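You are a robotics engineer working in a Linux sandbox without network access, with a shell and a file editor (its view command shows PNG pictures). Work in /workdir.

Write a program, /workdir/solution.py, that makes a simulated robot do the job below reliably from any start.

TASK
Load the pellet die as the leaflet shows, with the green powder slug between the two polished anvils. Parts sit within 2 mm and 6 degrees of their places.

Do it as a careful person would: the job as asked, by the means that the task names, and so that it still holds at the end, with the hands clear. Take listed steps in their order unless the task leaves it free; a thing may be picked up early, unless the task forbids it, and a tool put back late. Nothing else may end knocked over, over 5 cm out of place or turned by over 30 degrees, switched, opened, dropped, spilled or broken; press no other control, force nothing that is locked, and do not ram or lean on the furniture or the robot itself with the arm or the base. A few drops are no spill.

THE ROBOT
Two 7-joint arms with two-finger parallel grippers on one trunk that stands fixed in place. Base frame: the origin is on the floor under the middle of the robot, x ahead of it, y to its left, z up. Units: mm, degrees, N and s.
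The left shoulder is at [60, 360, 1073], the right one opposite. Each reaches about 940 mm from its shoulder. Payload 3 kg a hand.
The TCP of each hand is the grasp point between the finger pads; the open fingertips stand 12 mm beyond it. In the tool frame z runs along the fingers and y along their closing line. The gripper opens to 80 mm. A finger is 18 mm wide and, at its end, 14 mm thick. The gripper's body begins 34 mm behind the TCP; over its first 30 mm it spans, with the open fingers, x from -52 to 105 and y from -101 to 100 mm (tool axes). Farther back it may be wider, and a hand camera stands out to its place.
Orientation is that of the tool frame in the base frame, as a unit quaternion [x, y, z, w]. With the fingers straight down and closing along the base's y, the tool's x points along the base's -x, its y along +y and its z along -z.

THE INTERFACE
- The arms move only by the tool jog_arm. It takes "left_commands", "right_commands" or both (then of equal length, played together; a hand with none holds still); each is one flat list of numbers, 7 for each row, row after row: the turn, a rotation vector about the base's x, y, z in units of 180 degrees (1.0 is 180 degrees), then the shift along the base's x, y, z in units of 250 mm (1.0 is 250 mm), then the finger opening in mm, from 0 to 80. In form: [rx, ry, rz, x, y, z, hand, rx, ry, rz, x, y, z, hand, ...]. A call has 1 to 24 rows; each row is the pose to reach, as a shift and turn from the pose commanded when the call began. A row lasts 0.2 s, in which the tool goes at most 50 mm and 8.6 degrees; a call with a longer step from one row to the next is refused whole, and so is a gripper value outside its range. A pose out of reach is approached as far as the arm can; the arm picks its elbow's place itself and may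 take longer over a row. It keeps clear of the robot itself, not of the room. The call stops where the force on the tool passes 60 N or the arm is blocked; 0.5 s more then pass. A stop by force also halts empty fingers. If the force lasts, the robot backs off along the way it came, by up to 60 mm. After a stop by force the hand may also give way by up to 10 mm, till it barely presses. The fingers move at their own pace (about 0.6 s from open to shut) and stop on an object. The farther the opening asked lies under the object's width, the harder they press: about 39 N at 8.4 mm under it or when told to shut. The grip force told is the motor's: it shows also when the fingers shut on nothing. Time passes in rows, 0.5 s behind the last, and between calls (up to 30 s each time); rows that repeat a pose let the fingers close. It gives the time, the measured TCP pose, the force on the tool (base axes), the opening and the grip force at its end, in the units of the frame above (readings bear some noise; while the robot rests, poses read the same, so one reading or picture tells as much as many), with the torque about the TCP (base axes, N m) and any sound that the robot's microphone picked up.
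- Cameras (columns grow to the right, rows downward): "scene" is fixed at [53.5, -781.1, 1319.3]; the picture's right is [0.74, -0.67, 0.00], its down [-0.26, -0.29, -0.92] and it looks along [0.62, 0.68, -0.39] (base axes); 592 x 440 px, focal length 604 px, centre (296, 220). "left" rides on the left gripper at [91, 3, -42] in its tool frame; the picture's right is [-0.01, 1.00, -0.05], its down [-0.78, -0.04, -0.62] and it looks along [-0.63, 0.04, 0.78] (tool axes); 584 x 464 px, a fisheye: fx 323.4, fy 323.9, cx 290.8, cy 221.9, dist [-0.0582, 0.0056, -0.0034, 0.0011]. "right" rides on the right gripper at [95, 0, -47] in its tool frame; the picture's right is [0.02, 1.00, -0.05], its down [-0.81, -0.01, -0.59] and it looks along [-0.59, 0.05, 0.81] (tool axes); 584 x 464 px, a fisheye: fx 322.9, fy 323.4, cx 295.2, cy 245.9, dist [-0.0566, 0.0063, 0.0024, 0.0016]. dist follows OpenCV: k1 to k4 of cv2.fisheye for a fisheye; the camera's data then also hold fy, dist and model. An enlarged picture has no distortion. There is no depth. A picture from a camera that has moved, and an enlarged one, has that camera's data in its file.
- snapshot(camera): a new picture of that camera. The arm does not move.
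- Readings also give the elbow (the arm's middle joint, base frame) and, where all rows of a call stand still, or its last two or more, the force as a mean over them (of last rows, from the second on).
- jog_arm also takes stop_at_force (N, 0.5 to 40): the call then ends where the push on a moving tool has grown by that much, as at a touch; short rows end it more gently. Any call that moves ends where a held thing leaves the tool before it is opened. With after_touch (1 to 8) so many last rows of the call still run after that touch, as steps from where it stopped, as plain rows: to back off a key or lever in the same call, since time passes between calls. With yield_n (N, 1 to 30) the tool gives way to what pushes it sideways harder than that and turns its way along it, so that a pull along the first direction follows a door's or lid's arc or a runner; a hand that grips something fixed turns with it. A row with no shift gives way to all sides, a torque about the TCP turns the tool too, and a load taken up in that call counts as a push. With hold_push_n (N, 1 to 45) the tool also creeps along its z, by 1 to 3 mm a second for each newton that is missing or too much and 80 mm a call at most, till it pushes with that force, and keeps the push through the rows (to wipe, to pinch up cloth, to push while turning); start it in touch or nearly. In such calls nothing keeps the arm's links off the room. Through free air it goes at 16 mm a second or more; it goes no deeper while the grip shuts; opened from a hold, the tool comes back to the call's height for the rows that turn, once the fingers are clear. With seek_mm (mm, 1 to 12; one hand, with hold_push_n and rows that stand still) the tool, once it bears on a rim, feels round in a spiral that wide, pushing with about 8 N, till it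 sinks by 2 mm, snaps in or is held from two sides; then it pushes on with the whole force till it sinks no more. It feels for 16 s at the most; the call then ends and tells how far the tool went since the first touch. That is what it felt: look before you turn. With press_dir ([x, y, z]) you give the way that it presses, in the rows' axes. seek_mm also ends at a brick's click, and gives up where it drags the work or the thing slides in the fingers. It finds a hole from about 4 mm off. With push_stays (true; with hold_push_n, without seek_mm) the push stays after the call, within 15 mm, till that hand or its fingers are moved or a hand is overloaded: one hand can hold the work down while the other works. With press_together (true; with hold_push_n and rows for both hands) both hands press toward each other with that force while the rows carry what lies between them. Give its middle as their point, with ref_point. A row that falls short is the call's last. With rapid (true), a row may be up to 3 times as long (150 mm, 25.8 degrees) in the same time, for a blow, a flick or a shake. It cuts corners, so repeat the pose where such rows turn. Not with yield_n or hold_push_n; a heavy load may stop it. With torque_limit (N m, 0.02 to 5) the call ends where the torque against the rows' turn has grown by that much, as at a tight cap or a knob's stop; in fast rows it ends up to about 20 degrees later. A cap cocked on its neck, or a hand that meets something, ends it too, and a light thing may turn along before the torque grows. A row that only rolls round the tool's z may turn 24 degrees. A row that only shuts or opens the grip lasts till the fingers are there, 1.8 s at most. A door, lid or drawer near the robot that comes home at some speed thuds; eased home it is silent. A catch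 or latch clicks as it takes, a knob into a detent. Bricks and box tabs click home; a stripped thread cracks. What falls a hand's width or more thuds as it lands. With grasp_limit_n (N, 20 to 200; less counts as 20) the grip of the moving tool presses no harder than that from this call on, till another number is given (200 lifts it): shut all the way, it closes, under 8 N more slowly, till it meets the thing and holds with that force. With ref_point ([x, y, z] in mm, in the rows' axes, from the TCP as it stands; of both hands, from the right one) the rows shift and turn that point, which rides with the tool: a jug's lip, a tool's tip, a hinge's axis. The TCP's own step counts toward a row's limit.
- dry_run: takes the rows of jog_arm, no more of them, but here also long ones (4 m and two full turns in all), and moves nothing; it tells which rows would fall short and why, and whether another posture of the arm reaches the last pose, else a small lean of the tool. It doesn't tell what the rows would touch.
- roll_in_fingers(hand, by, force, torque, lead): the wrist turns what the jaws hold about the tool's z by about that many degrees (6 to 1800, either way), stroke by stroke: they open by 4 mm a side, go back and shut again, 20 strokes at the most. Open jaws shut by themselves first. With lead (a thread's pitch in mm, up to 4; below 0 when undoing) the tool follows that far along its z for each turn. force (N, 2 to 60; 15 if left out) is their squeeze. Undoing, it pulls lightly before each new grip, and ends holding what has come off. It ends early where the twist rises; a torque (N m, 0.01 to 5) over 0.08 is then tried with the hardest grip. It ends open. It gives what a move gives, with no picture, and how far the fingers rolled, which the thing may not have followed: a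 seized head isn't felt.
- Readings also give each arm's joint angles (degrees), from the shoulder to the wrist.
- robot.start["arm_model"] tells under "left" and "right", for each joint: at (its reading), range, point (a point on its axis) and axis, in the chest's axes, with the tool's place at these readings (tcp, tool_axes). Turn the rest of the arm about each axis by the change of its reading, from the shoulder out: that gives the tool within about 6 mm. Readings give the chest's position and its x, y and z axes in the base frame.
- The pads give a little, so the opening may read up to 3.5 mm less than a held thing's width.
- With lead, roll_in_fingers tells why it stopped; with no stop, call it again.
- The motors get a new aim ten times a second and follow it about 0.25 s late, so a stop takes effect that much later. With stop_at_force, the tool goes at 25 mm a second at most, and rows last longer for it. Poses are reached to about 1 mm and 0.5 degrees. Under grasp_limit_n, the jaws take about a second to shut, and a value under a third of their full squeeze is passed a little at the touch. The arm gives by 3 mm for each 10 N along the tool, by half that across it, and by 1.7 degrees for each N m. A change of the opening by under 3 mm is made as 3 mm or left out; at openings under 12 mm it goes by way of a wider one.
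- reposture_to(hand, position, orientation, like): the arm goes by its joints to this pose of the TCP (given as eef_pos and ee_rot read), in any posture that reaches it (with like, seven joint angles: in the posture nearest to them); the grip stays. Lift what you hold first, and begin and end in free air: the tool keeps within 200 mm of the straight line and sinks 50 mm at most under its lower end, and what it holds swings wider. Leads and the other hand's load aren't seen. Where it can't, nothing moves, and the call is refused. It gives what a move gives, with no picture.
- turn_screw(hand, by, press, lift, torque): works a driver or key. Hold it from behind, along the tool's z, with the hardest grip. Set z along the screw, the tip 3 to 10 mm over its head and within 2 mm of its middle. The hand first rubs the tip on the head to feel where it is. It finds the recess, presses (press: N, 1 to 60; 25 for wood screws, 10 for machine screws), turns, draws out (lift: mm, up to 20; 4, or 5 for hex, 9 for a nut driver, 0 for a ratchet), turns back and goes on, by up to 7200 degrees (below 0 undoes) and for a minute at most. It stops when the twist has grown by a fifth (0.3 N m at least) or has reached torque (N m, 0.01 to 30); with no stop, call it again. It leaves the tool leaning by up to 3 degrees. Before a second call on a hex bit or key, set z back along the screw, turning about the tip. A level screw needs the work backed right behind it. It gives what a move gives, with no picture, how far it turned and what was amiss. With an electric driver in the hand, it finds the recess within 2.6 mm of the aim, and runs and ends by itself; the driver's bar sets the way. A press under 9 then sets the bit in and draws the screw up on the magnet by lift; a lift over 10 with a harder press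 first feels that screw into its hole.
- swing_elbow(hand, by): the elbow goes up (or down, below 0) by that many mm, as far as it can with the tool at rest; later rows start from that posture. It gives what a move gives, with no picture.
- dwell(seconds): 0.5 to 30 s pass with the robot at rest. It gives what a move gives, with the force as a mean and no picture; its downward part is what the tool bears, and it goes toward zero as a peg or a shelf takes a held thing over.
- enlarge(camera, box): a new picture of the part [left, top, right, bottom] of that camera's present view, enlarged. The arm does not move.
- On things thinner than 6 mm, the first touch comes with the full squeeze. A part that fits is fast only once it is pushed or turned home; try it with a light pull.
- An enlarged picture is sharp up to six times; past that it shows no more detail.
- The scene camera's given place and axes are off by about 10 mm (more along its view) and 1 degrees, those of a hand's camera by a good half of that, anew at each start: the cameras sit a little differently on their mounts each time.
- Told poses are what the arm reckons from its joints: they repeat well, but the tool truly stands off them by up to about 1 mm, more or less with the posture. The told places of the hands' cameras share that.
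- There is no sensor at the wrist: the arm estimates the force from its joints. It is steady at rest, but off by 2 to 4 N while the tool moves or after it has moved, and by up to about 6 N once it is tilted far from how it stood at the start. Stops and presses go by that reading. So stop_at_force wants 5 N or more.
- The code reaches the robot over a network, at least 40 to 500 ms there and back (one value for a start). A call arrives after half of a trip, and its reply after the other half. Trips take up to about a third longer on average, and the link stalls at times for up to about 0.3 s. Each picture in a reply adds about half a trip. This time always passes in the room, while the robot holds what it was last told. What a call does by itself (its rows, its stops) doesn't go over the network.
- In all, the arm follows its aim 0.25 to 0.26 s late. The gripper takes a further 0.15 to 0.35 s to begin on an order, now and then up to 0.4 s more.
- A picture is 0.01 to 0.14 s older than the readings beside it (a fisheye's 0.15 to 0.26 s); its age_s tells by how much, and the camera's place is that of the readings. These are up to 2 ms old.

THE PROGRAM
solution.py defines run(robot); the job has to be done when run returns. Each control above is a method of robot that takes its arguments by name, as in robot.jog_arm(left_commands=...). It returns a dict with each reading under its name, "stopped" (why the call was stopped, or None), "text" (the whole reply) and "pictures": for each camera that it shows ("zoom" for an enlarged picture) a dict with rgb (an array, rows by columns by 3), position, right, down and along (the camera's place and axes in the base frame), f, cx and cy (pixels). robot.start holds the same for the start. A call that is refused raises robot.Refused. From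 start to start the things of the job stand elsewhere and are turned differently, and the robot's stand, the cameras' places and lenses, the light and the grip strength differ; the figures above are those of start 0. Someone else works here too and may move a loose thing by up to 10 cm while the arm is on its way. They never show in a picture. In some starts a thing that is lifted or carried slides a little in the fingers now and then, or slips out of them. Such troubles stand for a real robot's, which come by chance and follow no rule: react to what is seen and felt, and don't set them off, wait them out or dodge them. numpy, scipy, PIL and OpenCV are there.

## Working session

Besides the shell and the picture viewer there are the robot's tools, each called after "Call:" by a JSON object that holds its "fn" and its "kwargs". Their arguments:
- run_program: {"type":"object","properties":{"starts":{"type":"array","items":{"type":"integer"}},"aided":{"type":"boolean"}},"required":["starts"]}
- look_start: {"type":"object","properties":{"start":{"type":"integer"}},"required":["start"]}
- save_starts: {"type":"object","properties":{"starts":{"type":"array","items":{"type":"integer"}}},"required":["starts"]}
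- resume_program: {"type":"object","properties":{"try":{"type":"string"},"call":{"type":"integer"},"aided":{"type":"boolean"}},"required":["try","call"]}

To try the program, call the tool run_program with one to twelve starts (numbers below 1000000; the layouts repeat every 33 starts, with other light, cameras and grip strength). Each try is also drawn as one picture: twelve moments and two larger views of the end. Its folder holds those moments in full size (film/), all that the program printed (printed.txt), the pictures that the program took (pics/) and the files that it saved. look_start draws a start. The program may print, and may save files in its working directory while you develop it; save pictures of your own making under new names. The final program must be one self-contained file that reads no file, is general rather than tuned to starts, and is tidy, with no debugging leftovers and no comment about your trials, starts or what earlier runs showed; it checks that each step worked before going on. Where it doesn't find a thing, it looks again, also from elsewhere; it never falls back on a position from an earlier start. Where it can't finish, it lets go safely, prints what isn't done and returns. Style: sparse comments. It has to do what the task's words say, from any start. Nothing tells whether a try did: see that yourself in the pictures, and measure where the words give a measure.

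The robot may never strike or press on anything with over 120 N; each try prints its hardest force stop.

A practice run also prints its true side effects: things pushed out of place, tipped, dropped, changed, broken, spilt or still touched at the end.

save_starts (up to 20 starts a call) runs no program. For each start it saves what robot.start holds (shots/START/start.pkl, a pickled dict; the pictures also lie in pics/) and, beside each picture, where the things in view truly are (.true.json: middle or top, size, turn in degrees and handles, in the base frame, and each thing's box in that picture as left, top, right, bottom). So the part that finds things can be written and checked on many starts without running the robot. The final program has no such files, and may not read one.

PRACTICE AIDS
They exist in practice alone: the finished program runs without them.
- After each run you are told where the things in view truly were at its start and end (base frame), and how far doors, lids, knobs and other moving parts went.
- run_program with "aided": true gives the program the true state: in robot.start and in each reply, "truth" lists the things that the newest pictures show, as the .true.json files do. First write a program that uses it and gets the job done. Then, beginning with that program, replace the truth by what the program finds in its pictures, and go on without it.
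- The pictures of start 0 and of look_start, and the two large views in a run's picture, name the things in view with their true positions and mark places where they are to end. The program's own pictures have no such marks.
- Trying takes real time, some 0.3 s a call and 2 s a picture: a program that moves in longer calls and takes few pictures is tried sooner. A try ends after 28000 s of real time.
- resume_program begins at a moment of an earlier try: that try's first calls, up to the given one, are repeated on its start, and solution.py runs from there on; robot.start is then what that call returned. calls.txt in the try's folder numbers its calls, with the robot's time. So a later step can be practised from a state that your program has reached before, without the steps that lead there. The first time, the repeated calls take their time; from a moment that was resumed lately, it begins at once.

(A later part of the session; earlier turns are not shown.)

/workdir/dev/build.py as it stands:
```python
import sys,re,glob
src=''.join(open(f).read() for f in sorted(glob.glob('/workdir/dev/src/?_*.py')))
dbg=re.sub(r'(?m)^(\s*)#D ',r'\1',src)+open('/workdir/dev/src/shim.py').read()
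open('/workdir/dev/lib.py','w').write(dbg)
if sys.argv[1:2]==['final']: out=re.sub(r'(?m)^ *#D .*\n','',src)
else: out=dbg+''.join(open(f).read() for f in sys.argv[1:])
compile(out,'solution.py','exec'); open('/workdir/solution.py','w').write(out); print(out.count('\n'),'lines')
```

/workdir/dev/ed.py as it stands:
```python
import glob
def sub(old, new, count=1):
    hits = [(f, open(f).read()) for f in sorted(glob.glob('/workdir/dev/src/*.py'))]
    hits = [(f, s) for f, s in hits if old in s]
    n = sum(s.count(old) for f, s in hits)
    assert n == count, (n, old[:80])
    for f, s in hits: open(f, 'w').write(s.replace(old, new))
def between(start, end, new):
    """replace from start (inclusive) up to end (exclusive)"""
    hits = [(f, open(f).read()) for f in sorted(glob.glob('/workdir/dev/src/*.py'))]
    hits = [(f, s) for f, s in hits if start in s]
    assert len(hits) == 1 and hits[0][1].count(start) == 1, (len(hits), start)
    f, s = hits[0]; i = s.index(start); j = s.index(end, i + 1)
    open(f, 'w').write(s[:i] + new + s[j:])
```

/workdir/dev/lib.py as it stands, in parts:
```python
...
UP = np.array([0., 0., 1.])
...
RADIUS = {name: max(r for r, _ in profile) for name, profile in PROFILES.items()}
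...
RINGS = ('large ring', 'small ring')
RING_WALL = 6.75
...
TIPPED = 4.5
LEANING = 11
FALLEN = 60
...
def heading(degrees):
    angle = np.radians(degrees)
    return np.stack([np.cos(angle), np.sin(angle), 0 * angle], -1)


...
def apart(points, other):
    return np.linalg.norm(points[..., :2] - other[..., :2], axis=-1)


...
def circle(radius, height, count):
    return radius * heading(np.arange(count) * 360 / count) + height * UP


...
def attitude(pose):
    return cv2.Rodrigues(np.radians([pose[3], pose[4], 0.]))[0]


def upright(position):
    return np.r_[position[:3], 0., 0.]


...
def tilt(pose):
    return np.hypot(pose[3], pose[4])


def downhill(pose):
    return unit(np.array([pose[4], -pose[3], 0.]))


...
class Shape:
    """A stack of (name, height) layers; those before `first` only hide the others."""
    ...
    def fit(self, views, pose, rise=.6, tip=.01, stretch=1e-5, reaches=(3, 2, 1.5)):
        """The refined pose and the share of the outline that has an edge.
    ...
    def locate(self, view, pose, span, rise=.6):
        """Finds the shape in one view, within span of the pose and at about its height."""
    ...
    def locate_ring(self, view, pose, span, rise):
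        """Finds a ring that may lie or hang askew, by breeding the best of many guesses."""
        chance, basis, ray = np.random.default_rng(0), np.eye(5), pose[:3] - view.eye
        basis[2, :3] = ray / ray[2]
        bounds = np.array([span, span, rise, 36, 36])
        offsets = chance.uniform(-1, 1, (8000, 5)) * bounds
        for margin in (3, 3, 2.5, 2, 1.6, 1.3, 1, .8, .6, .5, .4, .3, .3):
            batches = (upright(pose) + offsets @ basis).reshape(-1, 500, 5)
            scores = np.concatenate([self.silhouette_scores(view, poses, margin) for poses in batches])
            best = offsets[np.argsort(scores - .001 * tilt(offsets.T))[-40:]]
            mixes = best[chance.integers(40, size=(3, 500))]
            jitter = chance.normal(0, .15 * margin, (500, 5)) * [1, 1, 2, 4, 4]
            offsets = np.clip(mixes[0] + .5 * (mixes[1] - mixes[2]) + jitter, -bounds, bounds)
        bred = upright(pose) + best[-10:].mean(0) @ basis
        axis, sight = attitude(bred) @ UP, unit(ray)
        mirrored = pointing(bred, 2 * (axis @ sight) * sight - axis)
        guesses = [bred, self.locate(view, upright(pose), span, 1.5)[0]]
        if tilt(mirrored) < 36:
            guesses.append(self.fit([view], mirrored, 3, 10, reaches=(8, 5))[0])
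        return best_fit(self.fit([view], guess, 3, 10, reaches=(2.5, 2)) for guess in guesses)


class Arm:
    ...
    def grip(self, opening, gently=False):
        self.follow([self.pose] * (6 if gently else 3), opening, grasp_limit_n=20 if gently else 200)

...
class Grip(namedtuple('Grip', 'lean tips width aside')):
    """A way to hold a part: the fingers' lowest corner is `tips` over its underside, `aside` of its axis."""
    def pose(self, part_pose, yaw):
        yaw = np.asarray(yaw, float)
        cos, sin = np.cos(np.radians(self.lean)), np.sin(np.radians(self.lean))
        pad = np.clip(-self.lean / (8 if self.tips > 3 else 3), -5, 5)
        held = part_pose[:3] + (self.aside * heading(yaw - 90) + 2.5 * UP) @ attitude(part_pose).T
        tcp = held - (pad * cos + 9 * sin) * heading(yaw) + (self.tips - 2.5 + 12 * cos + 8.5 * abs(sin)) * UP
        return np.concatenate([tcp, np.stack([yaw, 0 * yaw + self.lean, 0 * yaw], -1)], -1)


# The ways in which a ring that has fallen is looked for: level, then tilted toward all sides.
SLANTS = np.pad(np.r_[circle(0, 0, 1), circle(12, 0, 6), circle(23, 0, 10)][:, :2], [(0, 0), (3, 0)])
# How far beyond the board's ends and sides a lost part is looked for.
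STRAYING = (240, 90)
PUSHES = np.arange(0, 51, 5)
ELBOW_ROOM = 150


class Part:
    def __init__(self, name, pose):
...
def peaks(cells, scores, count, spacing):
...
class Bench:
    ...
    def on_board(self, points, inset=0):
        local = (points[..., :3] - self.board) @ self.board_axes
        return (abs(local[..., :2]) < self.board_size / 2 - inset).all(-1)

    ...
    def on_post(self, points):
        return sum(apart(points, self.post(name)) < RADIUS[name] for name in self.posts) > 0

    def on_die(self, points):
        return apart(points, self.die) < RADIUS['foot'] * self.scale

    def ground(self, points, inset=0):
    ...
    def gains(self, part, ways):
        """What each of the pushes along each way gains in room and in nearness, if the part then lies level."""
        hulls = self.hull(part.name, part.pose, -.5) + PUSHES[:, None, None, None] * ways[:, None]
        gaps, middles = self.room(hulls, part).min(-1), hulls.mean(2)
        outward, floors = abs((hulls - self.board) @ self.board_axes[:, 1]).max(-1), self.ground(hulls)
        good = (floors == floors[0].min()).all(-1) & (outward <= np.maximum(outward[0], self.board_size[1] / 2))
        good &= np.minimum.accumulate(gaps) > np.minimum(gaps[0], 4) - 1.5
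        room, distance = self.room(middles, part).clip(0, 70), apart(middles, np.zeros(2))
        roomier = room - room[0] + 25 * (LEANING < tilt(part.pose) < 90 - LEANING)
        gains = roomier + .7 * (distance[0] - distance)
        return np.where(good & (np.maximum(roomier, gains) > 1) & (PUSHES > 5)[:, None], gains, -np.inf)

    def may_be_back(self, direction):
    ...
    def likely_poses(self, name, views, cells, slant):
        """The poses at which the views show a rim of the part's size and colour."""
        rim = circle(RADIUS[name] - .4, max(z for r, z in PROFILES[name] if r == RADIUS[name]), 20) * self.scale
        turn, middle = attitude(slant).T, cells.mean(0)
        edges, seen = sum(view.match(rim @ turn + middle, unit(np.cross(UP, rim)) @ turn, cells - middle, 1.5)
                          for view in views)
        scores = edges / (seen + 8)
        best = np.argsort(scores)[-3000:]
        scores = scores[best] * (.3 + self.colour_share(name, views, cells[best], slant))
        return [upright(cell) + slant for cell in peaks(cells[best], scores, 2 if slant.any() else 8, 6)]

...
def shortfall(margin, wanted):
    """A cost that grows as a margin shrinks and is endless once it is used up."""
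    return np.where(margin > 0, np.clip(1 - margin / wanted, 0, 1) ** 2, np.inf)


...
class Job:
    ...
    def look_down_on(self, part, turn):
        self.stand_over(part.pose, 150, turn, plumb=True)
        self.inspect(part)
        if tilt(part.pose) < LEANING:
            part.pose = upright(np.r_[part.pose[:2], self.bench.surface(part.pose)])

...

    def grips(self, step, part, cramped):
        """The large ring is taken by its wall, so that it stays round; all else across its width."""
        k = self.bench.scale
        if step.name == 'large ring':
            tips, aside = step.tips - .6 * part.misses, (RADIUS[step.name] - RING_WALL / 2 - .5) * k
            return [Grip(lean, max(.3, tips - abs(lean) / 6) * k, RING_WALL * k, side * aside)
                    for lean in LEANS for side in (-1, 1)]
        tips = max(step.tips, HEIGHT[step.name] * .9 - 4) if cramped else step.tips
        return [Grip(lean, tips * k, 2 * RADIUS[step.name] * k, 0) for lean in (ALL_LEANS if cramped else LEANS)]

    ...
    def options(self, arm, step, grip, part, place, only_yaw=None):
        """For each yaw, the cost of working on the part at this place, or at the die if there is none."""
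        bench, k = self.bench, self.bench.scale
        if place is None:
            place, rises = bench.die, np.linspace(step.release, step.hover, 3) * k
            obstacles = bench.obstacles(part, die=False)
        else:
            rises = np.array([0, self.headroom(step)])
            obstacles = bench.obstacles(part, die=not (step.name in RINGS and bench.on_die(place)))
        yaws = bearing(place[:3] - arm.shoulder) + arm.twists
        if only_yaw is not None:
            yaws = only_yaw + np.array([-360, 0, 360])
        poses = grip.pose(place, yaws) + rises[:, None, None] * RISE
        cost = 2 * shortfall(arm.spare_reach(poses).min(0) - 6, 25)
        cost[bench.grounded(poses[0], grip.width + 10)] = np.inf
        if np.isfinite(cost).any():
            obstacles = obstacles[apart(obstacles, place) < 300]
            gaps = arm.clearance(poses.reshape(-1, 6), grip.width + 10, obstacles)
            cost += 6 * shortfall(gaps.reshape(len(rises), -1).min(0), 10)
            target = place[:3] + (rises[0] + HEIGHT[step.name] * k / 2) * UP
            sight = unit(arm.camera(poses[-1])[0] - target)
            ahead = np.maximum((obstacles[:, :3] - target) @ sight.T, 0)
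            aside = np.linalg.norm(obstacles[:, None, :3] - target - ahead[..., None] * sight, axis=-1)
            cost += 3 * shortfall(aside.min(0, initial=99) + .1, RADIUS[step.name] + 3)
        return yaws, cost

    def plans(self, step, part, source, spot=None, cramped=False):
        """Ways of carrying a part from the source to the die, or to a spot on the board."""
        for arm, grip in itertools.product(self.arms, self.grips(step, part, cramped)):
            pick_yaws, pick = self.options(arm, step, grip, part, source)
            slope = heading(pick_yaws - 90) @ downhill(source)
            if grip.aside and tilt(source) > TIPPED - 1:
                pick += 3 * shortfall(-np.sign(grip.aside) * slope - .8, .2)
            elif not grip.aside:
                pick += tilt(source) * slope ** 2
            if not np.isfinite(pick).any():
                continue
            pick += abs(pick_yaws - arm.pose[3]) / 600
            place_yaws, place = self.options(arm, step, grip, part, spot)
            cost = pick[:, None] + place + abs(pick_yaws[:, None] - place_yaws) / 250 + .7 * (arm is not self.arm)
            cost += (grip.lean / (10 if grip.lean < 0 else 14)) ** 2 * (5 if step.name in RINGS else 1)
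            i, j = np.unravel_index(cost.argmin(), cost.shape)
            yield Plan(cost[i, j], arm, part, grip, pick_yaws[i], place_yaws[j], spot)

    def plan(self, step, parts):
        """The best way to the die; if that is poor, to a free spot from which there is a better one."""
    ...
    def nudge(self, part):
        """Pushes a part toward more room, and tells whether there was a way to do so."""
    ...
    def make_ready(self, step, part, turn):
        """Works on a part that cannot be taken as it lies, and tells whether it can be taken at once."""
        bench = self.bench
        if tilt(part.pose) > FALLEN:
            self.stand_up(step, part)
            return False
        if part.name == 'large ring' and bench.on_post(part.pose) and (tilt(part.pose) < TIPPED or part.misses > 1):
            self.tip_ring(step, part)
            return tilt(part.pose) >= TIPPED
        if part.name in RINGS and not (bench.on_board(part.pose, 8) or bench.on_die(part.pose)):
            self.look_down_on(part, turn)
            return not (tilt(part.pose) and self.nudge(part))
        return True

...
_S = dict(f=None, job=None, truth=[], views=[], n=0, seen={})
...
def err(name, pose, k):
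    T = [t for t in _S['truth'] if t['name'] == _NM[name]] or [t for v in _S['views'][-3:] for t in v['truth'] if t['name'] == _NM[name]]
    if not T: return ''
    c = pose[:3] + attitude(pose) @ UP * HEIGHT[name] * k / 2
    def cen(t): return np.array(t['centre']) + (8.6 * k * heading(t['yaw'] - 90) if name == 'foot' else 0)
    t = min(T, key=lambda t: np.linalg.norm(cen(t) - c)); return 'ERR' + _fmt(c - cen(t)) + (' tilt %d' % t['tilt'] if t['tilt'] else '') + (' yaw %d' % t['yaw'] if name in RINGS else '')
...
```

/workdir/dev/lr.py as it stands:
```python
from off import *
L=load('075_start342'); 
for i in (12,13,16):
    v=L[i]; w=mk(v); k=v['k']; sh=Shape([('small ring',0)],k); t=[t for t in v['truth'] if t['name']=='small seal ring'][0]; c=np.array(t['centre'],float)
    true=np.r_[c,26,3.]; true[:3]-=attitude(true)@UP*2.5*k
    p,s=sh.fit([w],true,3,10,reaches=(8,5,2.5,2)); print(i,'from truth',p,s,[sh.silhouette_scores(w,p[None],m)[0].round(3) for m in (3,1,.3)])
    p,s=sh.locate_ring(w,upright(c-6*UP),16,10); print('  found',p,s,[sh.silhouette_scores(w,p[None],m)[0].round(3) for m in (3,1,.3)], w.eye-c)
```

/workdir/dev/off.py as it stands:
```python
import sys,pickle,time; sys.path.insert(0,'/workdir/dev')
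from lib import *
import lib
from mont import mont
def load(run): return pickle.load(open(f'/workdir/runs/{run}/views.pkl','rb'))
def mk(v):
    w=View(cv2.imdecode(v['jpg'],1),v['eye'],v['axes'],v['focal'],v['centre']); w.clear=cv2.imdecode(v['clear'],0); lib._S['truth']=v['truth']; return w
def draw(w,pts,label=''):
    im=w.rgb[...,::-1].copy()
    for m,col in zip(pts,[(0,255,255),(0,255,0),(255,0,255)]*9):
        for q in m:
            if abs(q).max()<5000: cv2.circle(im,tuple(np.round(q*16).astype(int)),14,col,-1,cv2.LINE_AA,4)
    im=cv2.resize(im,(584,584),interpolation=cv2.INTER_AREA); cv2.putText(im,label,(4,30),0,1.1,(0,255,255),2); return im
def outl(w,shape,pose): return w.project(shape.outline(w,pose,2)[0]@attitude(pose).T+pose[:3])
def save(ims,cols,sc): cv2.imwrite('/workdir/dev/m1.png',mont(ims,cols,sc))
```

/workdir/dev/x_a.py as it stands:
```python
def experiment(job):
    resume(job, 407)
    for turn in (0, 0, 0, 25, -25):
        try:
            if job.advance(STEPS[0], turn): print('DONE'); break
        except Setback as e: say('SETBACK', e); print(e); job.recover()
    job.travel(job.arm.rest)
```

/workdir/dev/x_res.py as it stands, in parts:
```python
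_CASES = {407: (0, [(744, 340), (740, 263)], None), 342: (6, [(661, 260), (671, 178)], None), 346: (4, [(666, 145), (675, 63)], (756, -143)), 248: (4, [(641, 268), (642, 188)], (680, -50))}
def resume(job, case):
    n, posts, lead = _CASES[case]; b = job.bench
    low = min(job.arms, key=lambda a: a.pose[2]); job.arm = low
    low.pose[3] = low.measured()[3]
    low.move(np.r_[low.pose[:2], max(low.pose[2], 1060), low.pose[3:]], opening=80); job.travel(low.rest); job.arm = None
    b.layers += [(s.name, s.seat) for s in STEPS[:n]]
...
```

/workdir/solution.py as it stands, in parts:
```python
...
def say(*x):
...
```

```bash
cd /workdir && grep -v "route\|weigh\|settle\|board\|find [^l]\|leaflet\|mount" runs/081_start407/out.txt | cut -c1-250
```

```text
320 #9 foot [716.3 -6.5 858.6 -0.0 -0.0] 0.867 0.923 ERR[-0.0 0.6 -0.1] level 851 0.925
330 #11 find large ring [16.4 13.8 13.3 11.0] ERR[107.6 321.4 1.9] tilt 34 yaw 59
330 #11 find large ring [17.8 17.5 17.3 17.0] ERR[100.7 320.0 3.7] tilt 34 yaw 59
330 #11 find large ring [32.0 31.6 27.6 27.4] ERR[2.2 -8.4 -8.1] tilt 34 yaw 59
341 #12 inspect large ring [730.9 34.5 870.0 -32.2 11.7] share 0.819 moved [-3.3 6.9 11.4] ERR[-0.7 -0.2 -0.1] tilt 34 yaw 59
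341 #12 NUDGE large ring [730.9 34.5 870.0 -32.2 11.7] -5.71 left [716.9 34.5 872.1 95.0 0.0 0.0] [704.0 33.4 872.1 95.0 0.0 0.0]
370 #14 find large ring [15.7 13.0 11.1 10.0] ERR[118.1 322.2 0.9] tilt 37 yaw 63
370 #14 find large ring [18.7 16.5 16.4 15.2] ERR[111.7 320.8 3.8] tilt 37 yaw 63
370 #14 find large ring [34.7 34.2 20.3 18.7] ERR[0.8 -4.8 -11.1] tilt 37 yaw 63
381 #15 inspect large ring [721.1 34.3 870.5 32.8 -2.8] share 0.606 moved [-1.7 4.1 12.0] ERR[-1.0 -1.9 -0.5] tilt 37 yaw 63
381 #15 NUDGE large ring [721.1 34.3 870.5 32.8 -2.8] -0.830 left [753.9 103.4 884.1 -25.5 18.0 0.0] [748.3 91.7 884.1 -25.5 18.0 0.0]
411 #17 find large ring [16.9 14.8 14.1 13.8] ERR[119.3 323.7 -1.1] tilt 37 yaw 63
411 #17 find large ring [18.9 18.2 17.6 16.4] ERR[109.8 319.8 4.8] tilt 37 yaw 63
411 #17 find large ring [34.3 33.3 20.6 20.4] ERR[1.1 -5.3 -12.1] tilt 37 yaw 63
411 #17 PLAN large ring 0.014 left [723.1 29.7 877.0 0.0 0.0] lean 0 yaws 174.3 171.6 18.58 None
418 #18 inspect large ring [728.3 34.1 880.4 31.3 -28.9] share 0.225 moved [5.2 4.3 3.3] ERR[5.2 -2.1 9.0] tilt 37 yaw 63
418 #18 SETBACK the large ring is not where it was seen
428 #20 find large ring [10.2 9.8 9.8 9.2] ERR[114.6 326.7 4.9] tilt 37 yaw 63
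428 #20 find large ring [15.2 14.4 13.9 13.7] ERR[112.8 328.9 0.7] tilt 37 yaw 63
428 #20 find large ring [30.7 30.7 19.0 16.9] ERR[2.2 -5.0 -9.1] tilt 37 yaw 63
435 #21 inspect large ring [721.7 34.2 870.6 -36.8 4.9] share 0.851 moved [-2.5 4.2 12.0] ERR[-0.1 0.6 -0.5] tilt 37 yaw 63
435 #21 NUDGE large ring [721.7 34.2 870.6 -36.8 4.9] -0.825 left [754.2 105.3 884.1 -25.3 18.0 0.0] [748.6 93.6 884.1 -25.3 18.0 0.0]
470 #23 find large ring [11.7 9.4 9.0 7.8] ERR[117.7 322.6 -1.1] tilt 37 yaw 63
470 #23 find large ring [16.3 15.6 15.2 14.5] ERR[119.3 316.5 5.7] tilt 37 yaw 63
470 #23 find large ring [26.5 20.2 20.1 19.5] ERR[0.4 -4.5 -2.1] tilt 37 yaw 63
470 #23 find large ring [39.1 35.5 34.6 34.2] ERR[0.4 -2.6 -2.3] tilt 37 yaw 63
485 #24 inspect large ring [721.0 35.1 873.5 -33.9 5.0] share 0.631 moved [-1.3 3.5 5.0] ERR[-0.8 1.3 2.5] tilt 37 yaw 63
485 #24 NUDGE large ring [721.0 35.1 873.5 -33.9 5.0] -1.082 left [753.4 106.7 884.5 -25.3 25.0 0.0] [747.8 94.9 884.5 -25.3 25.0 0.0]
512 #24 cpu 34.80 MB 319
```

```bash
cd /workdir/dev && python3 - <<'E'
from ed import *
sub('''        if tilt(mirrored) < 36:
            guesses.append(self.fit([view], mirrored, 3, 10, reaches=(8, 5))[0])
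''','''        for guess in (bred, mirrored, pose):
            if LEANING < tilt(guess) < FALLEN - 5:
                guesses.append(self.fit([view], self.locate(view, guess, 5, 2)[0], 3, 10, reaches=(8, 5))[0])
''')
sub('''        return np.concatenate([tcp, np.stack([yaw, 0 * yaw + self.lean, 0 * yaw], -1)], -1)
''','''        return np.concatenate([tcp, np.stack([yaw, 0 * yaw + self.lean, 0 * yaw], -1)], -1)


class SlopingGrip(Grip):
    """A grip in which the hand also takes on the part's tilt; the camera's side has to be uphill."""

    def pose(self, part_pose, yaw):
        poses = super().pose(np.zeros(5), yaw)
        poses[..., :3] = part_pose[:3] + poses[..., :3] @ attitude(part_pose).T
        poses[..., 4] += tilt(part_pose)
        return poses
''')
sub("SLANTS = np.pad(np.r_[circle(0, 0, 1), circle(12, 0, 6), circle(23, 0, 10)][:, :2], [(0, 0), (3, 0)])",
    "SLANTS = np.r_[circle(0, 0, 1), circle(12, 0, 6), circle(23, 0, 10), circle(36, 8, 14)]\nSLANTS = np.pad(np.roll(SLANTS, 1, 1), [(0, 0), (2, 0)])")
sub('''        turn, middle = attitude(slant).T, cells.mean(0)
''','''        turn, cells = attitude(slant).T, cells + slant[:3]
        middle = cells.mean(0)
''')
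sub("return [upright(cell) + slant for cell in peaks(","return [np.r_[cell, slant[3:]] for cell in peaks(")
sub('''    def grips(self, step, part, cramped):''','''    def grips(self, step, part, source, cramped):''')
sub('''            return [Grip(lean, max(.3, tips - abs(lean) / 6) * k, RING_WALL * k, side * aside)
                    for lean in LEANS for side in (-1, 1)]
''','''            leaning = tilt(source) > LEANING and not (self.bench.on_post(source) or self.bench.on_die(source, 8))
            return [kind(lean, max(.3, tips - abs(lean) / 6) * k, RING_WALL * k, side * aside)
                    for kind in [Grip] + [SlopingGrip] * bool(leaning) for lean in LEANS for side in (-1, 1)]
''')
sub("self.grips(step, part, cramped)","self.grips(step, part, source, cramped)")
sub('''    def on_die(self, points):
        return apart(points, self.die) < RADIUS['foot'] * self.scale
''','''    def on_die(self, points, inset=0):
        return apart(points, self.die) < RADIUS['foot'] * self.scale - inset
''')
sub('''bench.on_die(place)))
''','''bench.on_die(place, 8)))
            if isinstance(grip, SlopingGrip):
                obstacles = obstacles[(obstacles[:, :3] - place[:3]) @ attitude(place) @ UP > 5]
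''')
sub('''            if grip.aside and tilt(source) > TIPPED - 1:
''','''            if isinstance(grip, SlopingGrip):
                pick += shortfall(-heading(pick_yaws) @ downhill(source) - .975, .025)
            elif grip.aside and tilt(source) > TIPPED - 1:
''')
sub('''        good &= np.minimum.accumulate(gaps) > np.minimum(gaps[0], 4) - 1.5
        room, distance = self.room(middles, part).clip(0, 70), apart(middles, np.zeros(2))
''','''        room, distance = self.room(middles, part).clip(0, 70), apart(middles, np.zeros(2))
        for margins in (gaps, room - RADIUS[part.name] * self.scale):
            good &= np.minimum.accumulate(margins) > np.minimum(margins[0], 4) - 1.5
        good &= ~self.on_die(hulls, 1).any(-1)
''')
sub('''            return not (tilt(part.pose) and self.nudge(part))
''','''            return not tilt(part.pose) or np.isfinite(self.plan(step, [part]).cost) and part.name == 'large ring' or not self.nudge(part)
''')
E
grep -n "on_die" src/*.py | cut -c1-170; awk '{d=$2-p; p=$2; printf "%s:%.1f%s ", $1, d, ($4=="jog_arm"?"":substr($4,1,1))}' ../runs/079_start407/calls.txt | cut -d' ' -f38-146
```

```text
src/d_bench.py:81:    def on_die(self, points, inset=0):
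src/d_bench.py:88:        rise = PEDESTAL_HEIGHT * self.on_post(points) + STEPS[0].seat * self.scale * self.on_die(points)
src/d_bench.py:122:        good &= ~self.on_die(hulls, 1).any(-1)
src/e_job.py:269:            leaning = tilt(source) > LEANING and not (self.bench.on_post(source) or self.bench.on_die(source, 8))
src/e_job.py:286:            obstacles = bench.obstacles(part, die=not (step.name in RINGS and bench.on_die(place, 8)))
src/e_job.py:739:        if part.name in RINGS and not (bench.on_board(part.pose, 8) or bench.on_die(part.pose)):
38:0.4s 39:4.0 40:1.3 41:0.6e 42:2.0 43:1.9 44:2.0 45:3.5 46:1.8 47:1.7 48:1.6 49:0.4e 50:5.1 51:1.3 52:0.5e 53:2.1 54:1.9 55:2.0 56:1.7 57:2.4 58:1.3 59:0.4s 60:2.2 61:1.3 62:0.5s 63:4.4 64:1.4 65:0.4e 66:2.5 67:2.9 68:1.4 69:0.4s 70:2.3 71:1.4 72:0.4s 73:5.2 74:1.4 75:0.5e 76:2.0 77:1.9 78:2.1 79:1.7 80:2.6 81:1.4 82:0.5s 83:2.1 84:1.3 85:0.5s 86:9.4 87:2.8 88:1.4 89:0.4e 90:2.5 91:5.7 92:1.4 93:1.4 94:0.4s 95:2.1 96:1.3 97:0.5s 98:6.4 99:1.3 100:1.4 101:0.4e 102:2.4 103:2.6 104:1.3 105:1.4 106:0.5s 107:2.0 108:1.4 109:1.3 110:1.3 111:1.4 112:1.3 113:0.5s 114:7.3 115:1.3 116:0.4e 117:2.0 118:2.0 119:2.9 120:2.0 121:0.4e 122:4.9 123:1.3 124:0.5e 125:4.7 126:1.8 127:1.9 128:2.8 129:2.3 130:1.4 131:0.4s 132:2.1 133:1.4 134:0.4s 135:4.0 136:1.4 137:0.4e 138:2.0 139:2.0 140:2.7 141:1.9 142:0.5e 143:2.6 144:0.4e 145:2.4 146:3.3
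```

```bash
cd /workdir/dev && python3 - <<'E'
from ed import *
between("        if part.name in RINGS and not (bench.on_board(part.pose, 8)","        return True\n\n    def advance",
'''        if part.name in RINGS and not (bench.on_board(part.pose, 8) or bench.on_die(part.pose, 8)):
            self.look_down_on(part, turn)
            return not (part.name == 'small ring' and tilt(part.pose) and self.nudge(part))
''')
E
python3 build.py x_res.py x_a.py; python3 lr.py | grep found; cat > lr2.py <<'E'
from off import *
import glob,io,re
lib._S['f']=io.StringIO(); n=0; bad=0
for run in sys.argv[1:]:
    L=load(run); out=open(f'/workdir/runs/{run}/out.txt').read()
    for m in re.finditer(r'#(\d+) inspect (large ring|small ring) \[(.*?)\] share (\S+) moved \[(.*?)\]',out):
        v=L[int(m[1])]; w=mk(v); old=np.array(m[3].split(),float); start=upright(old[:3]-np.array(m[5].split(),float))
        p,s=Shape([(m[2],0)],v['k']).locate_ring(w,start,16,10); n+=1
        if abs(p-old).max()>1.5: print(run,m[1],old,m[4],'->',p,round(s,2),err(m[2],p,v['k']))
print(n)
E
python3 lr2.py 081_start407 080_start407 080_start398 077_start375 077_start393 077_start369
```

```text
1867 lines
  found [716.5 -10.4 855.2  25.8   3.2] 0.980225988700565 [np.float64(0.873), np.float64(0.856), np.float64(0.828)] [ 10.5  -2.8 181.3]
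  found [716.8 -10.6 855.3  25.5   3.1] 0.8908450704225352 [np.float64(0.0), np.float64(0.0), np.float64(0.0)] [-7.3 92.5 57.3]
  found [716.4 -10.2 855.2  25.8   3.2] 0.9887005649717514 [np.float64(0.871), np.float64(0.854), np.float64(0.822)] [ 10.9  -4.1 180.6]
081_start407 15 [721.1  34.3 870.5  32.8  -2.8] 0.606 -> [721.1  33.9 870.6 -36.9   5.1] 0.89 ERR[-0.7 0.3 -0.6] tilt 37 yaw 63
081_start407 18 [728.3  34.1 880.4  31.3 -28.9] 0.225 -> [726.2  35.9 880.5  22.4 -36.8] 0.22 ERR[2.9 0.0 9.1] tilt 37 yaw 63
077_start393 19 [753.7  63.5 862.6  29.4  11.3] 0.209 -> [756.5  70.7 867.9  30.1  12.8] 0.22 ERR[6.1 -9.7 2.2] yaw -17
38
```

Call:
{"fn": "resume_program", "kwargs": {"try": "079_start407", "call": 145, "aided": true}}

```text
start 407: the program ran to its end; ended at 454 s after 100 calls; force stops 0; side effects: none; picture: runs/082_start407/film.png
truly, at the start (base frame, mm): die foot middle [711.0, -13.0, 873.0], turned 138.0 degrees; large seal ring middle [744.0, 340.0, 879.0], turned -179.0 degrees; polished anvil middle [740.0, 184.0, 876.0], turned -95.0 degrees; die barrel middle [812.0, 318.0, 891.0], turned -21.0 degrees; green powder slug middle [711.0, 132.0, 874.0], turned -117.0 degrees; polished anvil middle [794.0, 180.0, 876.0], turned 112.0 degrees; long plunger middle [805.0, 140.0, 892.0], turned 127.0 degrees; small seal ring middle [740.0, 263.0, 879.0], turned 177.0 degrees; die leaflet middle [818.0, -280.0, 991.0], turned -86.0 degrees; chalk suspension tube middle [972.0, -159.0, 906.0], turned -88.0 degrees; chalk suspension tube middle [974.0, -228.0, 906.0], turned -88.0 degrees; hot plate stirrer power switch middle [980.0, 5.0, 909.0], turned to -7.0 degrees (shut -7.0, open 7.0); yellow tube rack middle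 [975.0, -245.0, 880.0], turned -88.0 degrees; glass rod middle [932.0, 34.0, 862.0], turned -88.0 degrees; die parts board middle [779.0, 232.0, 870.0], turned -93.0 degrees; hot plate stirrer heat dial middle [978.0, 59.0, 917.0], turned to 134.5 degrees (shut 0.0, open 240.0)
truly, at the end (base frame, mm): die foot middle [710.0, -13.0, 873.0], turned 138.0 degrees; large seal ring middle [716.0, -6.0, 879.0], turned 81.0 degrees; polished anvil middle [740.0, 184.0, 876.0], turned -95.0 degrees; die barrel middle [813.0, 317.0, 891.0], turned -20.0 degrees; green powder slug middle [711.0, 131.0, 874.0], turned -116.0 degrees; polished anvil middle [794.0, 179.0, 876.0], turned 112.0 degrees; long plunger middle [804.0, 139.0, 892.0], turned 127.0 degrees; small seal ring middle [740.0, 263.0, 879.0], turned 177.0 degrees
truly, parts that move: hot plate stirrer power switch turns from -7 (shut) to 7 (open) degrees: -7 at the start, -7 to -7 on the way, -7 at the end; hot plate stirrer heat dial turns from 0 (shut) to 240 (open) degrees: 134.5 at the start, 134.5 to 134.5 on the way, 134.5 at the end; hot plate stirrer speed dial turns from 0 (shut) to 240 (open) degrees: 21.8 at the start, 21.8 to 21.8 on the way, 21.8 at the end; balance tare button slides from 0 (shut) to 3 (open) mm: -0 at the start, -0 to -0 on the way, -0 at the end; balance power switch turns from -7 (shut) to 7 (open) degrees: -7 at the start, -7 to -7 on the way, -7 at the end; balance pan slides from -1 (shut) to 6 (open) mm: 0 at the start, 0 to 0 on the way, 0 at the end; main bench first top drawer slides from 0 (shut) to 370 (open) mm: 0 at the start, 0 to 0 on the way, 0 at the end
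the large ring is not where it was seen
DONE
```

```bash
cd /workdir && grep -v "route\|weigh\|settle\|board\|find [^l]\|leaflet\|mount" runs/082_start407/out.txt | cut -c1-220
```

```text
318 #9 foot [716.3 -6.4 858.2 0.0 0.0] 0.858 0.925 ERR[-0.0 0.7 -0.4] level 853 0.925
328 #11 find large ring [13.2 12.5 10.7 9.7] ERR[100.1 320.0 2.6] tilt 34 yaw 59
328 #11 find large ring [22.2 21.5 20.9 16.7] ERR[126.1 154.3 -5.9] tilt 34 yaw 59
328 #11 find large ring [27.7 27.5 27.2 19.3] ERR[0.9 -4.9 -8.4] tilt 34 yaw 59
328 #11 find large ring [43.3 43.1 41.3 40.0] ERR[-0.4 -0.8 -0.9] tilt 34 yaw 59
344 #12 inspect large ring [730.8 34.2 869.7 -32.2 11.6] share 0.819 moved [-0.2 0.2 0.4] ERR[-0.8 -0.6 -0.4] tilt 34 yaw 59
344 #12 PLAN large ring 11.48 left [730.8 34.2 869.7 -32.2 11.6] lean 0 yaws 254.9 237.5 -18.62 [759.4 116.0 868.2 0.0 0.0]
358 #13 inspect large ring [731.2 34.9 869.5 -32.2 11.7] share 0.851 moved [0.4 0.7 -0.2] ERR[-0.4 0.1 -0.6] tilt 34 yaw 59
365 #13 gripped 6.60 47.00 6.24
367 #14 load large ring share 0.376 True moved [-4.6 -2.2 3.7 -34.9 22.8] 6.60 46.90 ERR[-4.7 -0.9 2.6] tilt 34 yaw 59
373 #15 load large ring share 0.862 True moved [0.2 -1.3 0.4 2.2 2.8] 6.60 47.00 ERR[0.4 0.4 0.1] tilt 3 yaw 44
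385 #15 clings 2.00 0.000
394 #17 PLAN large ring 0.031 left [759.4 116.0 868.2 0.0 0.0] lean 0 yaws 181.5 179.5 -18.62 None
399 #18 inspect large ring [738.4 134.4 876.9 13.6 6.4] share 0.370 moved [-21.0 18.4 8.7] ERR[-8.3 -9.2 8.1] yaw 43
399 #18 SETBACK the large ring is not where it was seen
409 #20 find large ring [79.9 79.8 79.7 79.3] ERR[-1.2 0.5 0.6] yaw 43
409 #20 PLAN large ring 0.584 left [745.8 143.5 868.2 0.0 0.0] lean 0 yaws 39.26 83.53 18.62 None
418 #21 inspect large ring [746.8 142.6 868.7 -0.0 0.0] share 0.973 moved [0.9 -0.9 0.4] ERR[-0.2 -0.4 -0.0] yaw 43
425 #21 gripped 6.60 50.00 6.24
427 #22 load large ring share 0.891 True moved [-0.1 -0.8 0.1 0.2 0.2] 6.60 49.50 ERR[-0.4 0.3 -0.3] yaw 44
432 #23 load large ring share 0.912 True moved [-0.2 0.3 0.1 -0.1 0.1] 6.60 48.70 ERR[0.0 -0.8 -0.2] yaw 81
432 #23 die [716.3 -7.1 858.6] share 0.867 moved [0.0 0.3 0.4] ERR[0.0 -0.1 -0.1]
438 #23 lowered None [-0.3 0.2 0.6 -0.2 0.0 -0.2] [0.300 0.600 4.40] 6.60 48.60
445 #23 clings 2.00 0.200
445 #24 die [716.1 -7.2 858.3] share 0.826 moved [-0.3 -0.1 -0.3] ERR[0.8 -0.1 -0.3]
445 #24 seated large ring share 0.929 colour 0.726 [0.5 0.4 -0.1 -0.0 -0.0] ERR[0.6 -0.8 0.1] yaw 81
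454 #24 cpu 20.81 MB 320
```

```bash
cd /workdir && python3 dev/build.py final; awk 'length>120' solution.py; grep -c "#D\|say(\|_S\[" solution.py; rm -rf dev/src_bak_082; cp -r dev/src dev/src_bak_082; df -h /workdir | tail -1
```

```text
1759 lines
0
/dev/vda        252G   16G   66G  20% /
```

Call:
{"fn": "run_program", "kwargs": {"starts": [409,410,411,413,415,416]}}

```text
start 409: the program ran to its end; ended at 669 s after 370 calls; force stops 0; side effects: none; picture: runs/083_start409/film.png
truly, at the start (base frame, mm): die foot middle [826.0, -150.0, 865.0], turned 118.0 degrees; large seal ring middle [711.0, 148.0, 869.0], turned -157.0 degrees; polished anvil middle [739.0, 32.0, 867.0], turned -38.0 degrees; die barrel middle [785.0, 173.0, 883.0], turned 17.0 degrees; green powder slug middle [789.0, 16.0, 865.0], turned 81.0 degrees; polished anvil middle [742.0, -92.0, 867.0], turned 13.0 degrees; long plunger middle [801.0, -65.0, 884.0], turned -168.0 degrees; small seal ring middle [724.0, 71.0, 869.0], turned 3.0 degrees; die parts board middle [767.0, 49.0, 860.0], turned -80.0 degrees; die leaflet middle [826.0, -424.0, 982.0], turned -85.0 degrees; balance power switch middle [971.0, 242.0, 899.0], turned to -7.0 degrees (shut -7.0, open 7.0)
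truly, at the end (base frame, mm): die foot middle [826.0, -150.0, 865.0], turned 118.0 degrees; large seal ring middle [834.0, -146.0, 872.0], turned -110.0 degrees; polished anvil middle [834.0, -145.0, 883.0], turned -37.0 degrees; die barrel middle [834.0, -146.0, 898.0], turned 15.0 degrees; green powder slug middle [833.0, -146.0, 896.0], turned 47.0 degrees; polished anvil middle [834.0, -146.0, 910.0], turned -9.0 degrees; long plunger middle [834.0, -145.0, 942.0], turned 153.0 degrees; small seal ring middle [834.0, -146.0, 924.0], turned -28.0 degrees
truly, parts that move: balance power switch turns from -7 (shut) to 7 (open) degrees: -7 at the start, -7 to -7 on the way, -7 at the end; balance tare button slides from 0 (shut) to 3 (open) mm: -0 at the start, -0 to -0 on the way, -0 at the end; hot plate stirrer heat dial turns from 0 (shut) to 240 (open) degrees: 112.9 at the start, 112.9 to 112.9 on the way, 112.9 at the end; hot plate stirrer power switch turns from -7 (shut) to 7 (open) degrees: -7 at the start, -7 to -7 on the way, -7 at the end; hot plate stirrer speed dial turns from 0 (shut) to 240 (open) degrees: 170.7 at the start, 170.7 to 170.7 on the way, 170.7 at the end; main bench first top drawer slides from 0 (shut) to 370 (open) mm: 0 at the start, 0 to 0 on the way, 0 at the end
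The die is loaded.

start 410: the program ran to its end; ended at 693 s after 372 calls; force stops 0; side effects: none; picture: runs/083_start410/film.png
truly, at the start (base frame, mm): die foot middle [765.0, -175.0, 859.0], turned -51.0 degrees; large seal ring middle [738.0, 174.0, 863.0], turned -18.0 degrees; polished anvil middle [737.0, 56.0, 861.0], turned 28.0 degrees; die barrel middle [807.0, 150.0, 878.0], turned -12.0 degrees; green powder slug middle [796.0, 43.0, 859.0], turned 13.0 degrees; polished anvil middle [721.0, -13.0, 861.0], turned -32.0 degrees; long plunger middle [779.0, -18.0, 879.0], turned 136.0 degrees; small seal ring middle [731.0, 101.0, 863.0], turned 169.0 degrees; die parts board middle [768.0, 71.0, 854.0], turned -96.0 degrees
truly, at the end (base frame, mm): die foot middle [765.0, -175.0, 859.0], turned -51.0 degrees; large seal ring middle [785.0, 92.0, 855.0], turned 44.0 degrees; polished anvil middle [737.0, 56.0, 861.0], turned 28.0 degrees; die barrel middle [807.0, 150.0, 878.0], turned -12.0 degrees; green powder slug middle [796.0, 43.0, 859.0], turned 13.0 degrees; polished anvil middle [721.0, -13.0, 861.0], turned -32.0 degrees; long plunger middle [779.0, -18.0, 879.0], turned 136.0 degrees; small seal ring middle [731.0, 101.0, 863.0], turned 169.0 degrees
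truly, parts that move: hot plate stirrer heat dial turns from 0 (shut) to 240 (open) degrees: 182.7 at the start, 182.7 to 182.7 on the way, 182.7 at the end; balance tare button slides from 0 (shut) to 3 (open) mm: -0 at the start, -0 to -0 on the way, -0 at the end; balance power switch turns from -7 (shut) to 7 (open) degrees: -7 at the start, -7 to -7 on the way, -7 at the end; hot plate stirrer power switch turns from -7 (shut) to 7 (open) degrees: -7 at the start, -7 to -7 on the way, -7 at the end; hot plate stirrer speed dial turns from 0 (shut) to 240 (open) degrees: 103.1 at the start, 103.1 to 103.1 on the way, 103.1 at the end; main bench first top drawer slides from 0 (shut) to 370 (open) mm: 28.7 at the start, 28.7 to 28.7 on the way, 28.7 at the end
Trying again: the large ring slipped out of the fingers.
Trying again: the large ring is not where it was seen.
Trying again: the large ring lies otherwise than it seemed.
Trying again: the large ring is not where it was seen.
Trying again: the large ring lies otherwise than it seemed.
Trying again: the large ring is not where it was seen.
Trying again: the large ring is not where it was seen.
Trying again: the large ring lies otherwise than it seemed.
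Trying again: the large ring is not where it was seen.
Trying again: the large ring lies otherwise than it seemed.
Trying again: the large ring lies otherwise than it seemed.
Trying again: the large ring is not where it was seen.
Trying again: the large ring lies otherwise than it seemed.
Trying again: the large ring lies otherwise than it seemed.
Trying again: the large ring is not where it was seen.
Trying again: the large ring lies otherwise than it seemed.
Trying again: the large ring lies otherwise than it seemed.
Trying again: the large ring lies otherwise than it seemed.
Trying again: the large ring lies otherwise than it seemed.
Trying again: the large ring lies otherwise than it seemed.
Trying again: the large ring lies otherwise than it seemed.
Trying again: the large ring lies otherwise than it seemed.
Trying again: the large ring is not where it was seen.
Not put in: large ring, anvil, barrel, slug, anvil, plunger, small ring.

start 411: the program ran to its end; ended at 843 s after 503 calls; force stops 1, the hardest at 60 N; side effects: none; picture: runs/083_start411/film.png
truly, at the start (base frame, mm): die foot middle [734.0, -154.0, 860.0], turned 136.0 degrees; large seal ring middle [652.0, 194.0, 863.0], turned -173.0 degrees; polished anvil middle [681.0, 30.0, 861.0], turned -56.0 degrees; die barrel middle [728.0, 220.0, 878.0], turned -2.0 degrees; green powder slug middle [687.0, -41.0, 859.0], turned 161.0 degrees; polished anvil middle [746.0, 58.0, 861.0], turned -14.0 degrees; long plunger middle [782.0, 1.0, 879.0], turned -80.0 degrees; small seal ring middle [666.0, 116.0, 863.0], turned -169.0 degrees; die leaflet middle [671.0, -430.0, 976.0], turned -95.0 degrees; die parts board middle [712.0, 93.0, 854.0], turned -80.0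 degrees; chalk suspension tube middle [853.0, -357.0, 894.0], turned -95.0 degrees; settled oxide tube middle [847.0, -430.0, 894.0], turned -95.0 degrees; chalk suspension tube middle [860.0, -284.0, 894.0], turned -95.0 degrees; wax tube middle [843.0, -467.0, 894.0], turned -95.0 degrees; yellow tube rack middle [852.0, -375.0, 866.0], turned -95.0 degrees
truly, at the end (base frame, mm): die foot middle [735.0, -154.0, 860.0], turned 136.0 degrees; large seal ring middle [741.0, -146.0, 867.0], turned -165.0 degrees; polished anvil middle [741.0, -147.0, 879.0], turned -56.0 degrees; die barrel middle [742.0, -147.0, 895.0], turned 0.0 degrees; green powder slug middle [742.0, -147.0, 894.0], turned 101.0 degrees; polished anvil middle [741.0, -147.0, 909.0], turned -83.0 degrees; long plunger middle [742.0, -147.0, 943.0], turned -154.0 degrees; small seal ring middle [742.0, -147.0, 923.0], turned -172.0 degrees; die leaflet middle [671.0, -430.0, 976.0], turned -95.0 degrees
truly, parts that move: balance power switch turns from -7 (shut) to 7 (open) degrees: -7 at the start, -7 to -7 on the way, -7 at the end; balance tare button slides from 0 (shut) to 3 (open) mm: -0 at the start, -0 to -0 on the way, -0 at the end; hot plate stirrer heat dial turns from 0 (shut) to 240 (open) degrees: 157.3 at the start, 157.3 to 157.3 on the way, 157.3 at the end; balance pan slides from -1 (shut) to 6 (open) mm: 0 at the start, 0 to 0 on the way, 0 at the end; hot plate stirrer power switch turns from -7 (shut) to 7 (open) degrees: -7 at the start, -7 to -7 on the way, -7 at the end; hot plate stirrer speed dial turns from 0 (shut) to 240 (open) degrees: 144.3 at the start, 144.3 to 144.3 on the way, 144.3 at the end; main bench first top drawer slides from 0 (shut) to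 370 (open) mm: 0 at the start, 0 to 0 on the way, 0 at the end; main bench first upper drawer slides from 0 (shut) to 370 (open) mm: 31.1 at the start, 31.1 to 31.1 on the way, 31.1 at the end
Trying again: the large ring slipped out of the fingers.
Trying again: the large ring is not where it was seen.
Trying again: the large ring slipped out of the fingers.
Trying again: the large ring is not where it was seen.
Trying again: the large ring lies otherwise than it seemed.
Trying again: the large ring is not between the fingers.
Trying again: the large ring slipped out of the fingers.
Trying again: the anvil slipped out of the fingers.
Trying again: the slug slipped out of the fingers.
The die is loaded.

start 413: the program ran to its end; ended at 2195 s after 1621 calls; force stops 0; side effects: die anvil on the floor; picture: runs/083_start413/film.png
truly, at the start (base frame, mm): die foot middle [686.0, -102.0, 859.0], turned -163.0 degrees; large seal ring middle [641.0, 268.0, 864.0], turned 173.0 degrees; polished anvil middle [641.0, 142.0, 862.0], turned 119.0 degrees; die barrel middle [724.0, 246.0, 878.0], turned 11.0 degrees; green powder slug middle [635.0, 46.0, 860.0], turned 114.0 degrees; polished anvil middle [700.0, 122.0, 862.0], turned -120.0 degrees; long plunger middle [713.0, 68.0, 879.0], turned 157.0 degrees; small seal ring middle [643.0, 188.0, 864.0], turned 13.0 degrees; die leaflet middle [753.0, -378.0, 976.0], turned -84.0 degrees; die parts board middle [682.0, 159.0, 855.0], turned -88.0 degrees; chalk suspension tube middle [911.0, -198.0, 895.0], turned -84.0 degrees; hot plate stirrer speed dial middle [907.0, -97.0, 905.0], turned to 92.3 degrees (shut 0.0, open 240.0); chalk suspension tube middle [918.0, -272.0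, 895.0], turned -84.0 degrees; hot plate stirrer power switch middle [902.0, -41.0, 897.0], turned to -7.0 degrees (shut -7.0, open 7.0); balance power switch middle [884.0, 270.0, 895.0], turned to -7.0 degrees (shut -7.0, open 7.0); yellow tube rack middle [920.0, -291.0, 867.0], turned -84.0 degrees
truly, at the end (base frame, mm): die foot middle [686.0, -102.0, 859.0], turned -163.0 degrees; large seal ring middle [683.0, -93.0, 866.0], turned -173.0 degrees; polished anvil middle [298.0, 1305.0, 2.0], turned 167.0 degrees; die barrel middle [683.0, -94.0, 893.0], turned 9.0 degrees; long plunger middle [713.0, 68.0, 879.0], turned 157.0 degrees; small seal ring middle [643.0, 188.0, 864.0], turned 13.0 degrees
truly, parts that move: hot plate stirrer speed dial turns from 0 (shut) to 240 (open) degrees: 92.3 at the start, 92.3 to 92.3 on the way, 92.3 at the end; hot plate stirrer power switch turns from -7 (shut) to 7 (open) degrees: -7 at the start, -7 to -7 on the way, -7 at the end; balance power switch turns from -7 (shut) to 7 (open) degrees: -7 at the start, -7 to -7 on the way, -7 at the end; balance tare button slides from 0 (shut) to 3 (open) mm: -0 at the start, -0 to -0 on the way, -0 at the end; hot plate stirrer heat dial turns from 0 (shut) to 240 (open) degrees: 63.4 at the start, 63.4 to 63.4 on the way, 63.4 at the end; balance pan slides from -1 (shut) to 6 (open) mm: 0.1 at the start, 0.1 to 0.1 on the way, 0.1 at the end; main bench first top drawer slides from 0 (shut) to 370 (open) mm: 0 at the start, 0 to 0 on the way, 0 at the end
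Trying again: the anvil slipped out of the fingers.
Trying again: the anvil was not found.
Trying again: the anvil was not found.
Trying again: the anvil was not found.
Trying again: the anvil was not found.
Trying again: the anvil was not found.
Trying again: the anvil was not found.
Trying again: the anvil was not found.
Trying again: the anvil was not found.
Trying again: the anvil was not found.
Trying again: the anvil was not found.
Trying again: the anvil was not found.
Trying again: the anvil was not found.
Trying again: the anvil was not found.
Trying again: the anvil was not found.
Trying again: the anvil was not found.
Trying again: the anvil was not found.
Trying again: the anvil was not found.
Trying again: the anvil was not found.
Trying again: the anvil was not found.
Trying again: the anvil was not found.
Trying again: the anvil was not found.
Trying again: the anvil was not found.
Trying again: the anvil was not found.
Not put in: anvil, plunger, small ring.

start 415: the program ran to its end; ended at 442 s after 292 calls; force stops 0; side effects: none; picture: runs/083_start415/film.png
truly, at the start (base frame, mm): die foot middle [779.0, 6.0, 858.0], turned -106.0 degrees; large seal ring middle [738.0, 344.0, 864.0], turned -170.0 degrees; polished anvil middle [786.0, 196.0, 861.0], turned 32.0 degrees; die barrel middle [798.0, 355.0, 876.0], turned 32.0 degrees; green powder slug middle [711.0, 189.0, 859.0], turned -85.0 degrees; polished anvil middle [710.0, 125.0, 861.0], turned 156.0 degrees; long plunger middle [814.0, 97.0, 877.0], turned -120.0 degrees; small seal ring middle [731.0, 259.0, 864.0], turned 176.0 degrees; die leaflet middle [781.0, -292.0, 976.0], turned -84.0 degrees; die parts board middle [769.0, 225.0, 854.0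], turned -94.0 degrees
truly, at the end (base frame, mm): die foot middle [780.0, 4.0, 858.0], turned -114.0 degrees; large seal ring middle [772.0, 7.0, 865.0], turned 174.0 degrees; polished anvil middle [772.0, 9.0, 902.0], turned 29.0 degrees; die barrel middle [772.0, 8.0, 890.0], turned 30.0 degrees; long plunger middle [772.0, 8.0, 934.0], turned -119.0 degrees; small seal ring middle [772.0, 8.0, 916.0], turned 167.0 degrees
truly, parts that move: balance tare button slides from 0 (shut) to 3 (open) mm: -0 at the start, -0 to -0 on the way, -0 at the end; balance power switch turns from -7 (shut) to 7 (open) degrees: -7 at the start, -7 to -7 on the way, -7 at the end; hot plate stirrer heat dial turns from 0 (shut) to 240 (open) degrees: 60.8 at the start, 60.8 to 60.8 on the way, 60.8 at the end; hot plate stirrer power switch turns from -7 (shut) to 7 (open) degrees: -7 at the start, -7 to -7 on the way, -7 at the end; hot plate stirrer speed dial turns from 0 (shut) to 240 (open) degrees: 211.9 at the start, 211.9 to 211.9 on the way, 211.9 at the end; main bench first top drawer slides from 0 (shut) to 370 (open) mm: 29.5 at the start, 29.5 to 29.5 on the way, 29.5 at the end; balance pan slides from -1 (shut) to 6 (open) mm: 0 at the start, 0 to 0 on the way, 0 at the end
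Trying again: the large ring sticks to a finger.
The die is loaded.

start 416: the program ran to its end; ended at 553 s after 319 calls; force stops 0; side effects: none; picture: runs/083_start416/film.png
truly, at the start (base frame, mm): die foot middle [764.0, -177.0, 867.0], turned -147.0 degrees; large seal ring middle [660.0, 171.0, 872.0], turned -22.0 degrees; polished anvil middle [753.0, 21.0, 870.0], turned -105.0 degrees; die barrel middle [756.0, 162.0, 886.0], turned -2.0 degrees; green powder slug middle [667.0, -21.0, 868.0], turned 86.0 degrees; polished anvil middle [666.0, 18.0, 870.0], turned 160.0 degrees; long plunger middle [777.0, -6.0, 887.0], turned -48.0 degrees; small seal ring middle [667.0, 96.0, 872.0], turned -169.0 degrees; die parts board middle [711.0, 73.0, 863.0], turned -83.0 degrees; die leaflet middle [748.0, -449.0, 984.0], turned -90.0 degrees; chalk suspension tube middle [912.0, -289.0, 901.0], turned -87.0 degrees; hot plate stirrer speed dial middle [915.0, -185.0, 912.0], turned to 81.6 degrees (shut 0.0, open 240.0); balance power switch middle [918.0, 201.0, 901.0], turned to -7.0 degrees (shut -7.0, open 7.0); chalk suspension tube middle [916.0, -362.0, 901.0], turned -87.0 degrees; balance tare button middle [927.0, 63.0, 901.0], slid to -0.0 (shut 0.0, open 3.0); hot plate stirrer power switch middle [914.0, -130.0, 904.0], turned to -7.0 degrees (shut -7.0, open 7.0)
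truly, at the end (base frame, mm): die foot middle [767.0, -177.0, 867.0], turned -147.0 degrees; large seal ring middle [761.0, -169.0, 875.0], turned -1.0 degrees; polished anvil middle [762.0, -168.0, 915.0], turned -111.0 degrees; die barrel middle [762.0, -168.0, 902.0], turned -6.0 degrees; green powder slug middle [762.0, -168.0, 901.0], turned 87.0 degrees; polished anvil middle [762.0, -168.0, 886.0], turned 98.0 degrees; long plunger middle [762.0, -169.0, 949.0], turned -82.0 degrees; small seal ring middle [762.0, -169.0, 929.0], turned -176.0 degrees
truly, parts that move: hot plate stirrer speed dial turns from 0 (shut) to 240 (open) degrees: 81.6 at the start, 81.6 to 81.6 on the way, 81.6 at the end; balance power switch turns from -7 (shut) to 7 (open) degrees: -7 at the start, -7 to -7 on the way, -7 at the end; balance tare button slides from 0 (shut) to 3 (open) mm: -0 at the start, -0 to -0 on the way, -0 at the end; hot plate stirrer power switch turns from -7 (shut) to 7 (open) degrees: -7 at the start, -7 to -7 on the way, -7 at the end; hot plate stirrer heat dial turns from 0 (shut) to 240 (open) degrees: 54.4 at the start, 54.4 to 54.4 on the way, 54.4 at the end; balance pan slides from -1 (shut) to 6 (open) mm: 0 at the start, 0 to 0 on the way, 0 at the end; main bench first top drawer slides from 0 (shut) to 370 (open) mm: 0 at the start, 0 to 0 on the way, 0 at the end
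Trying again: the anvil is not where it was seen.
The die is loaded.
```

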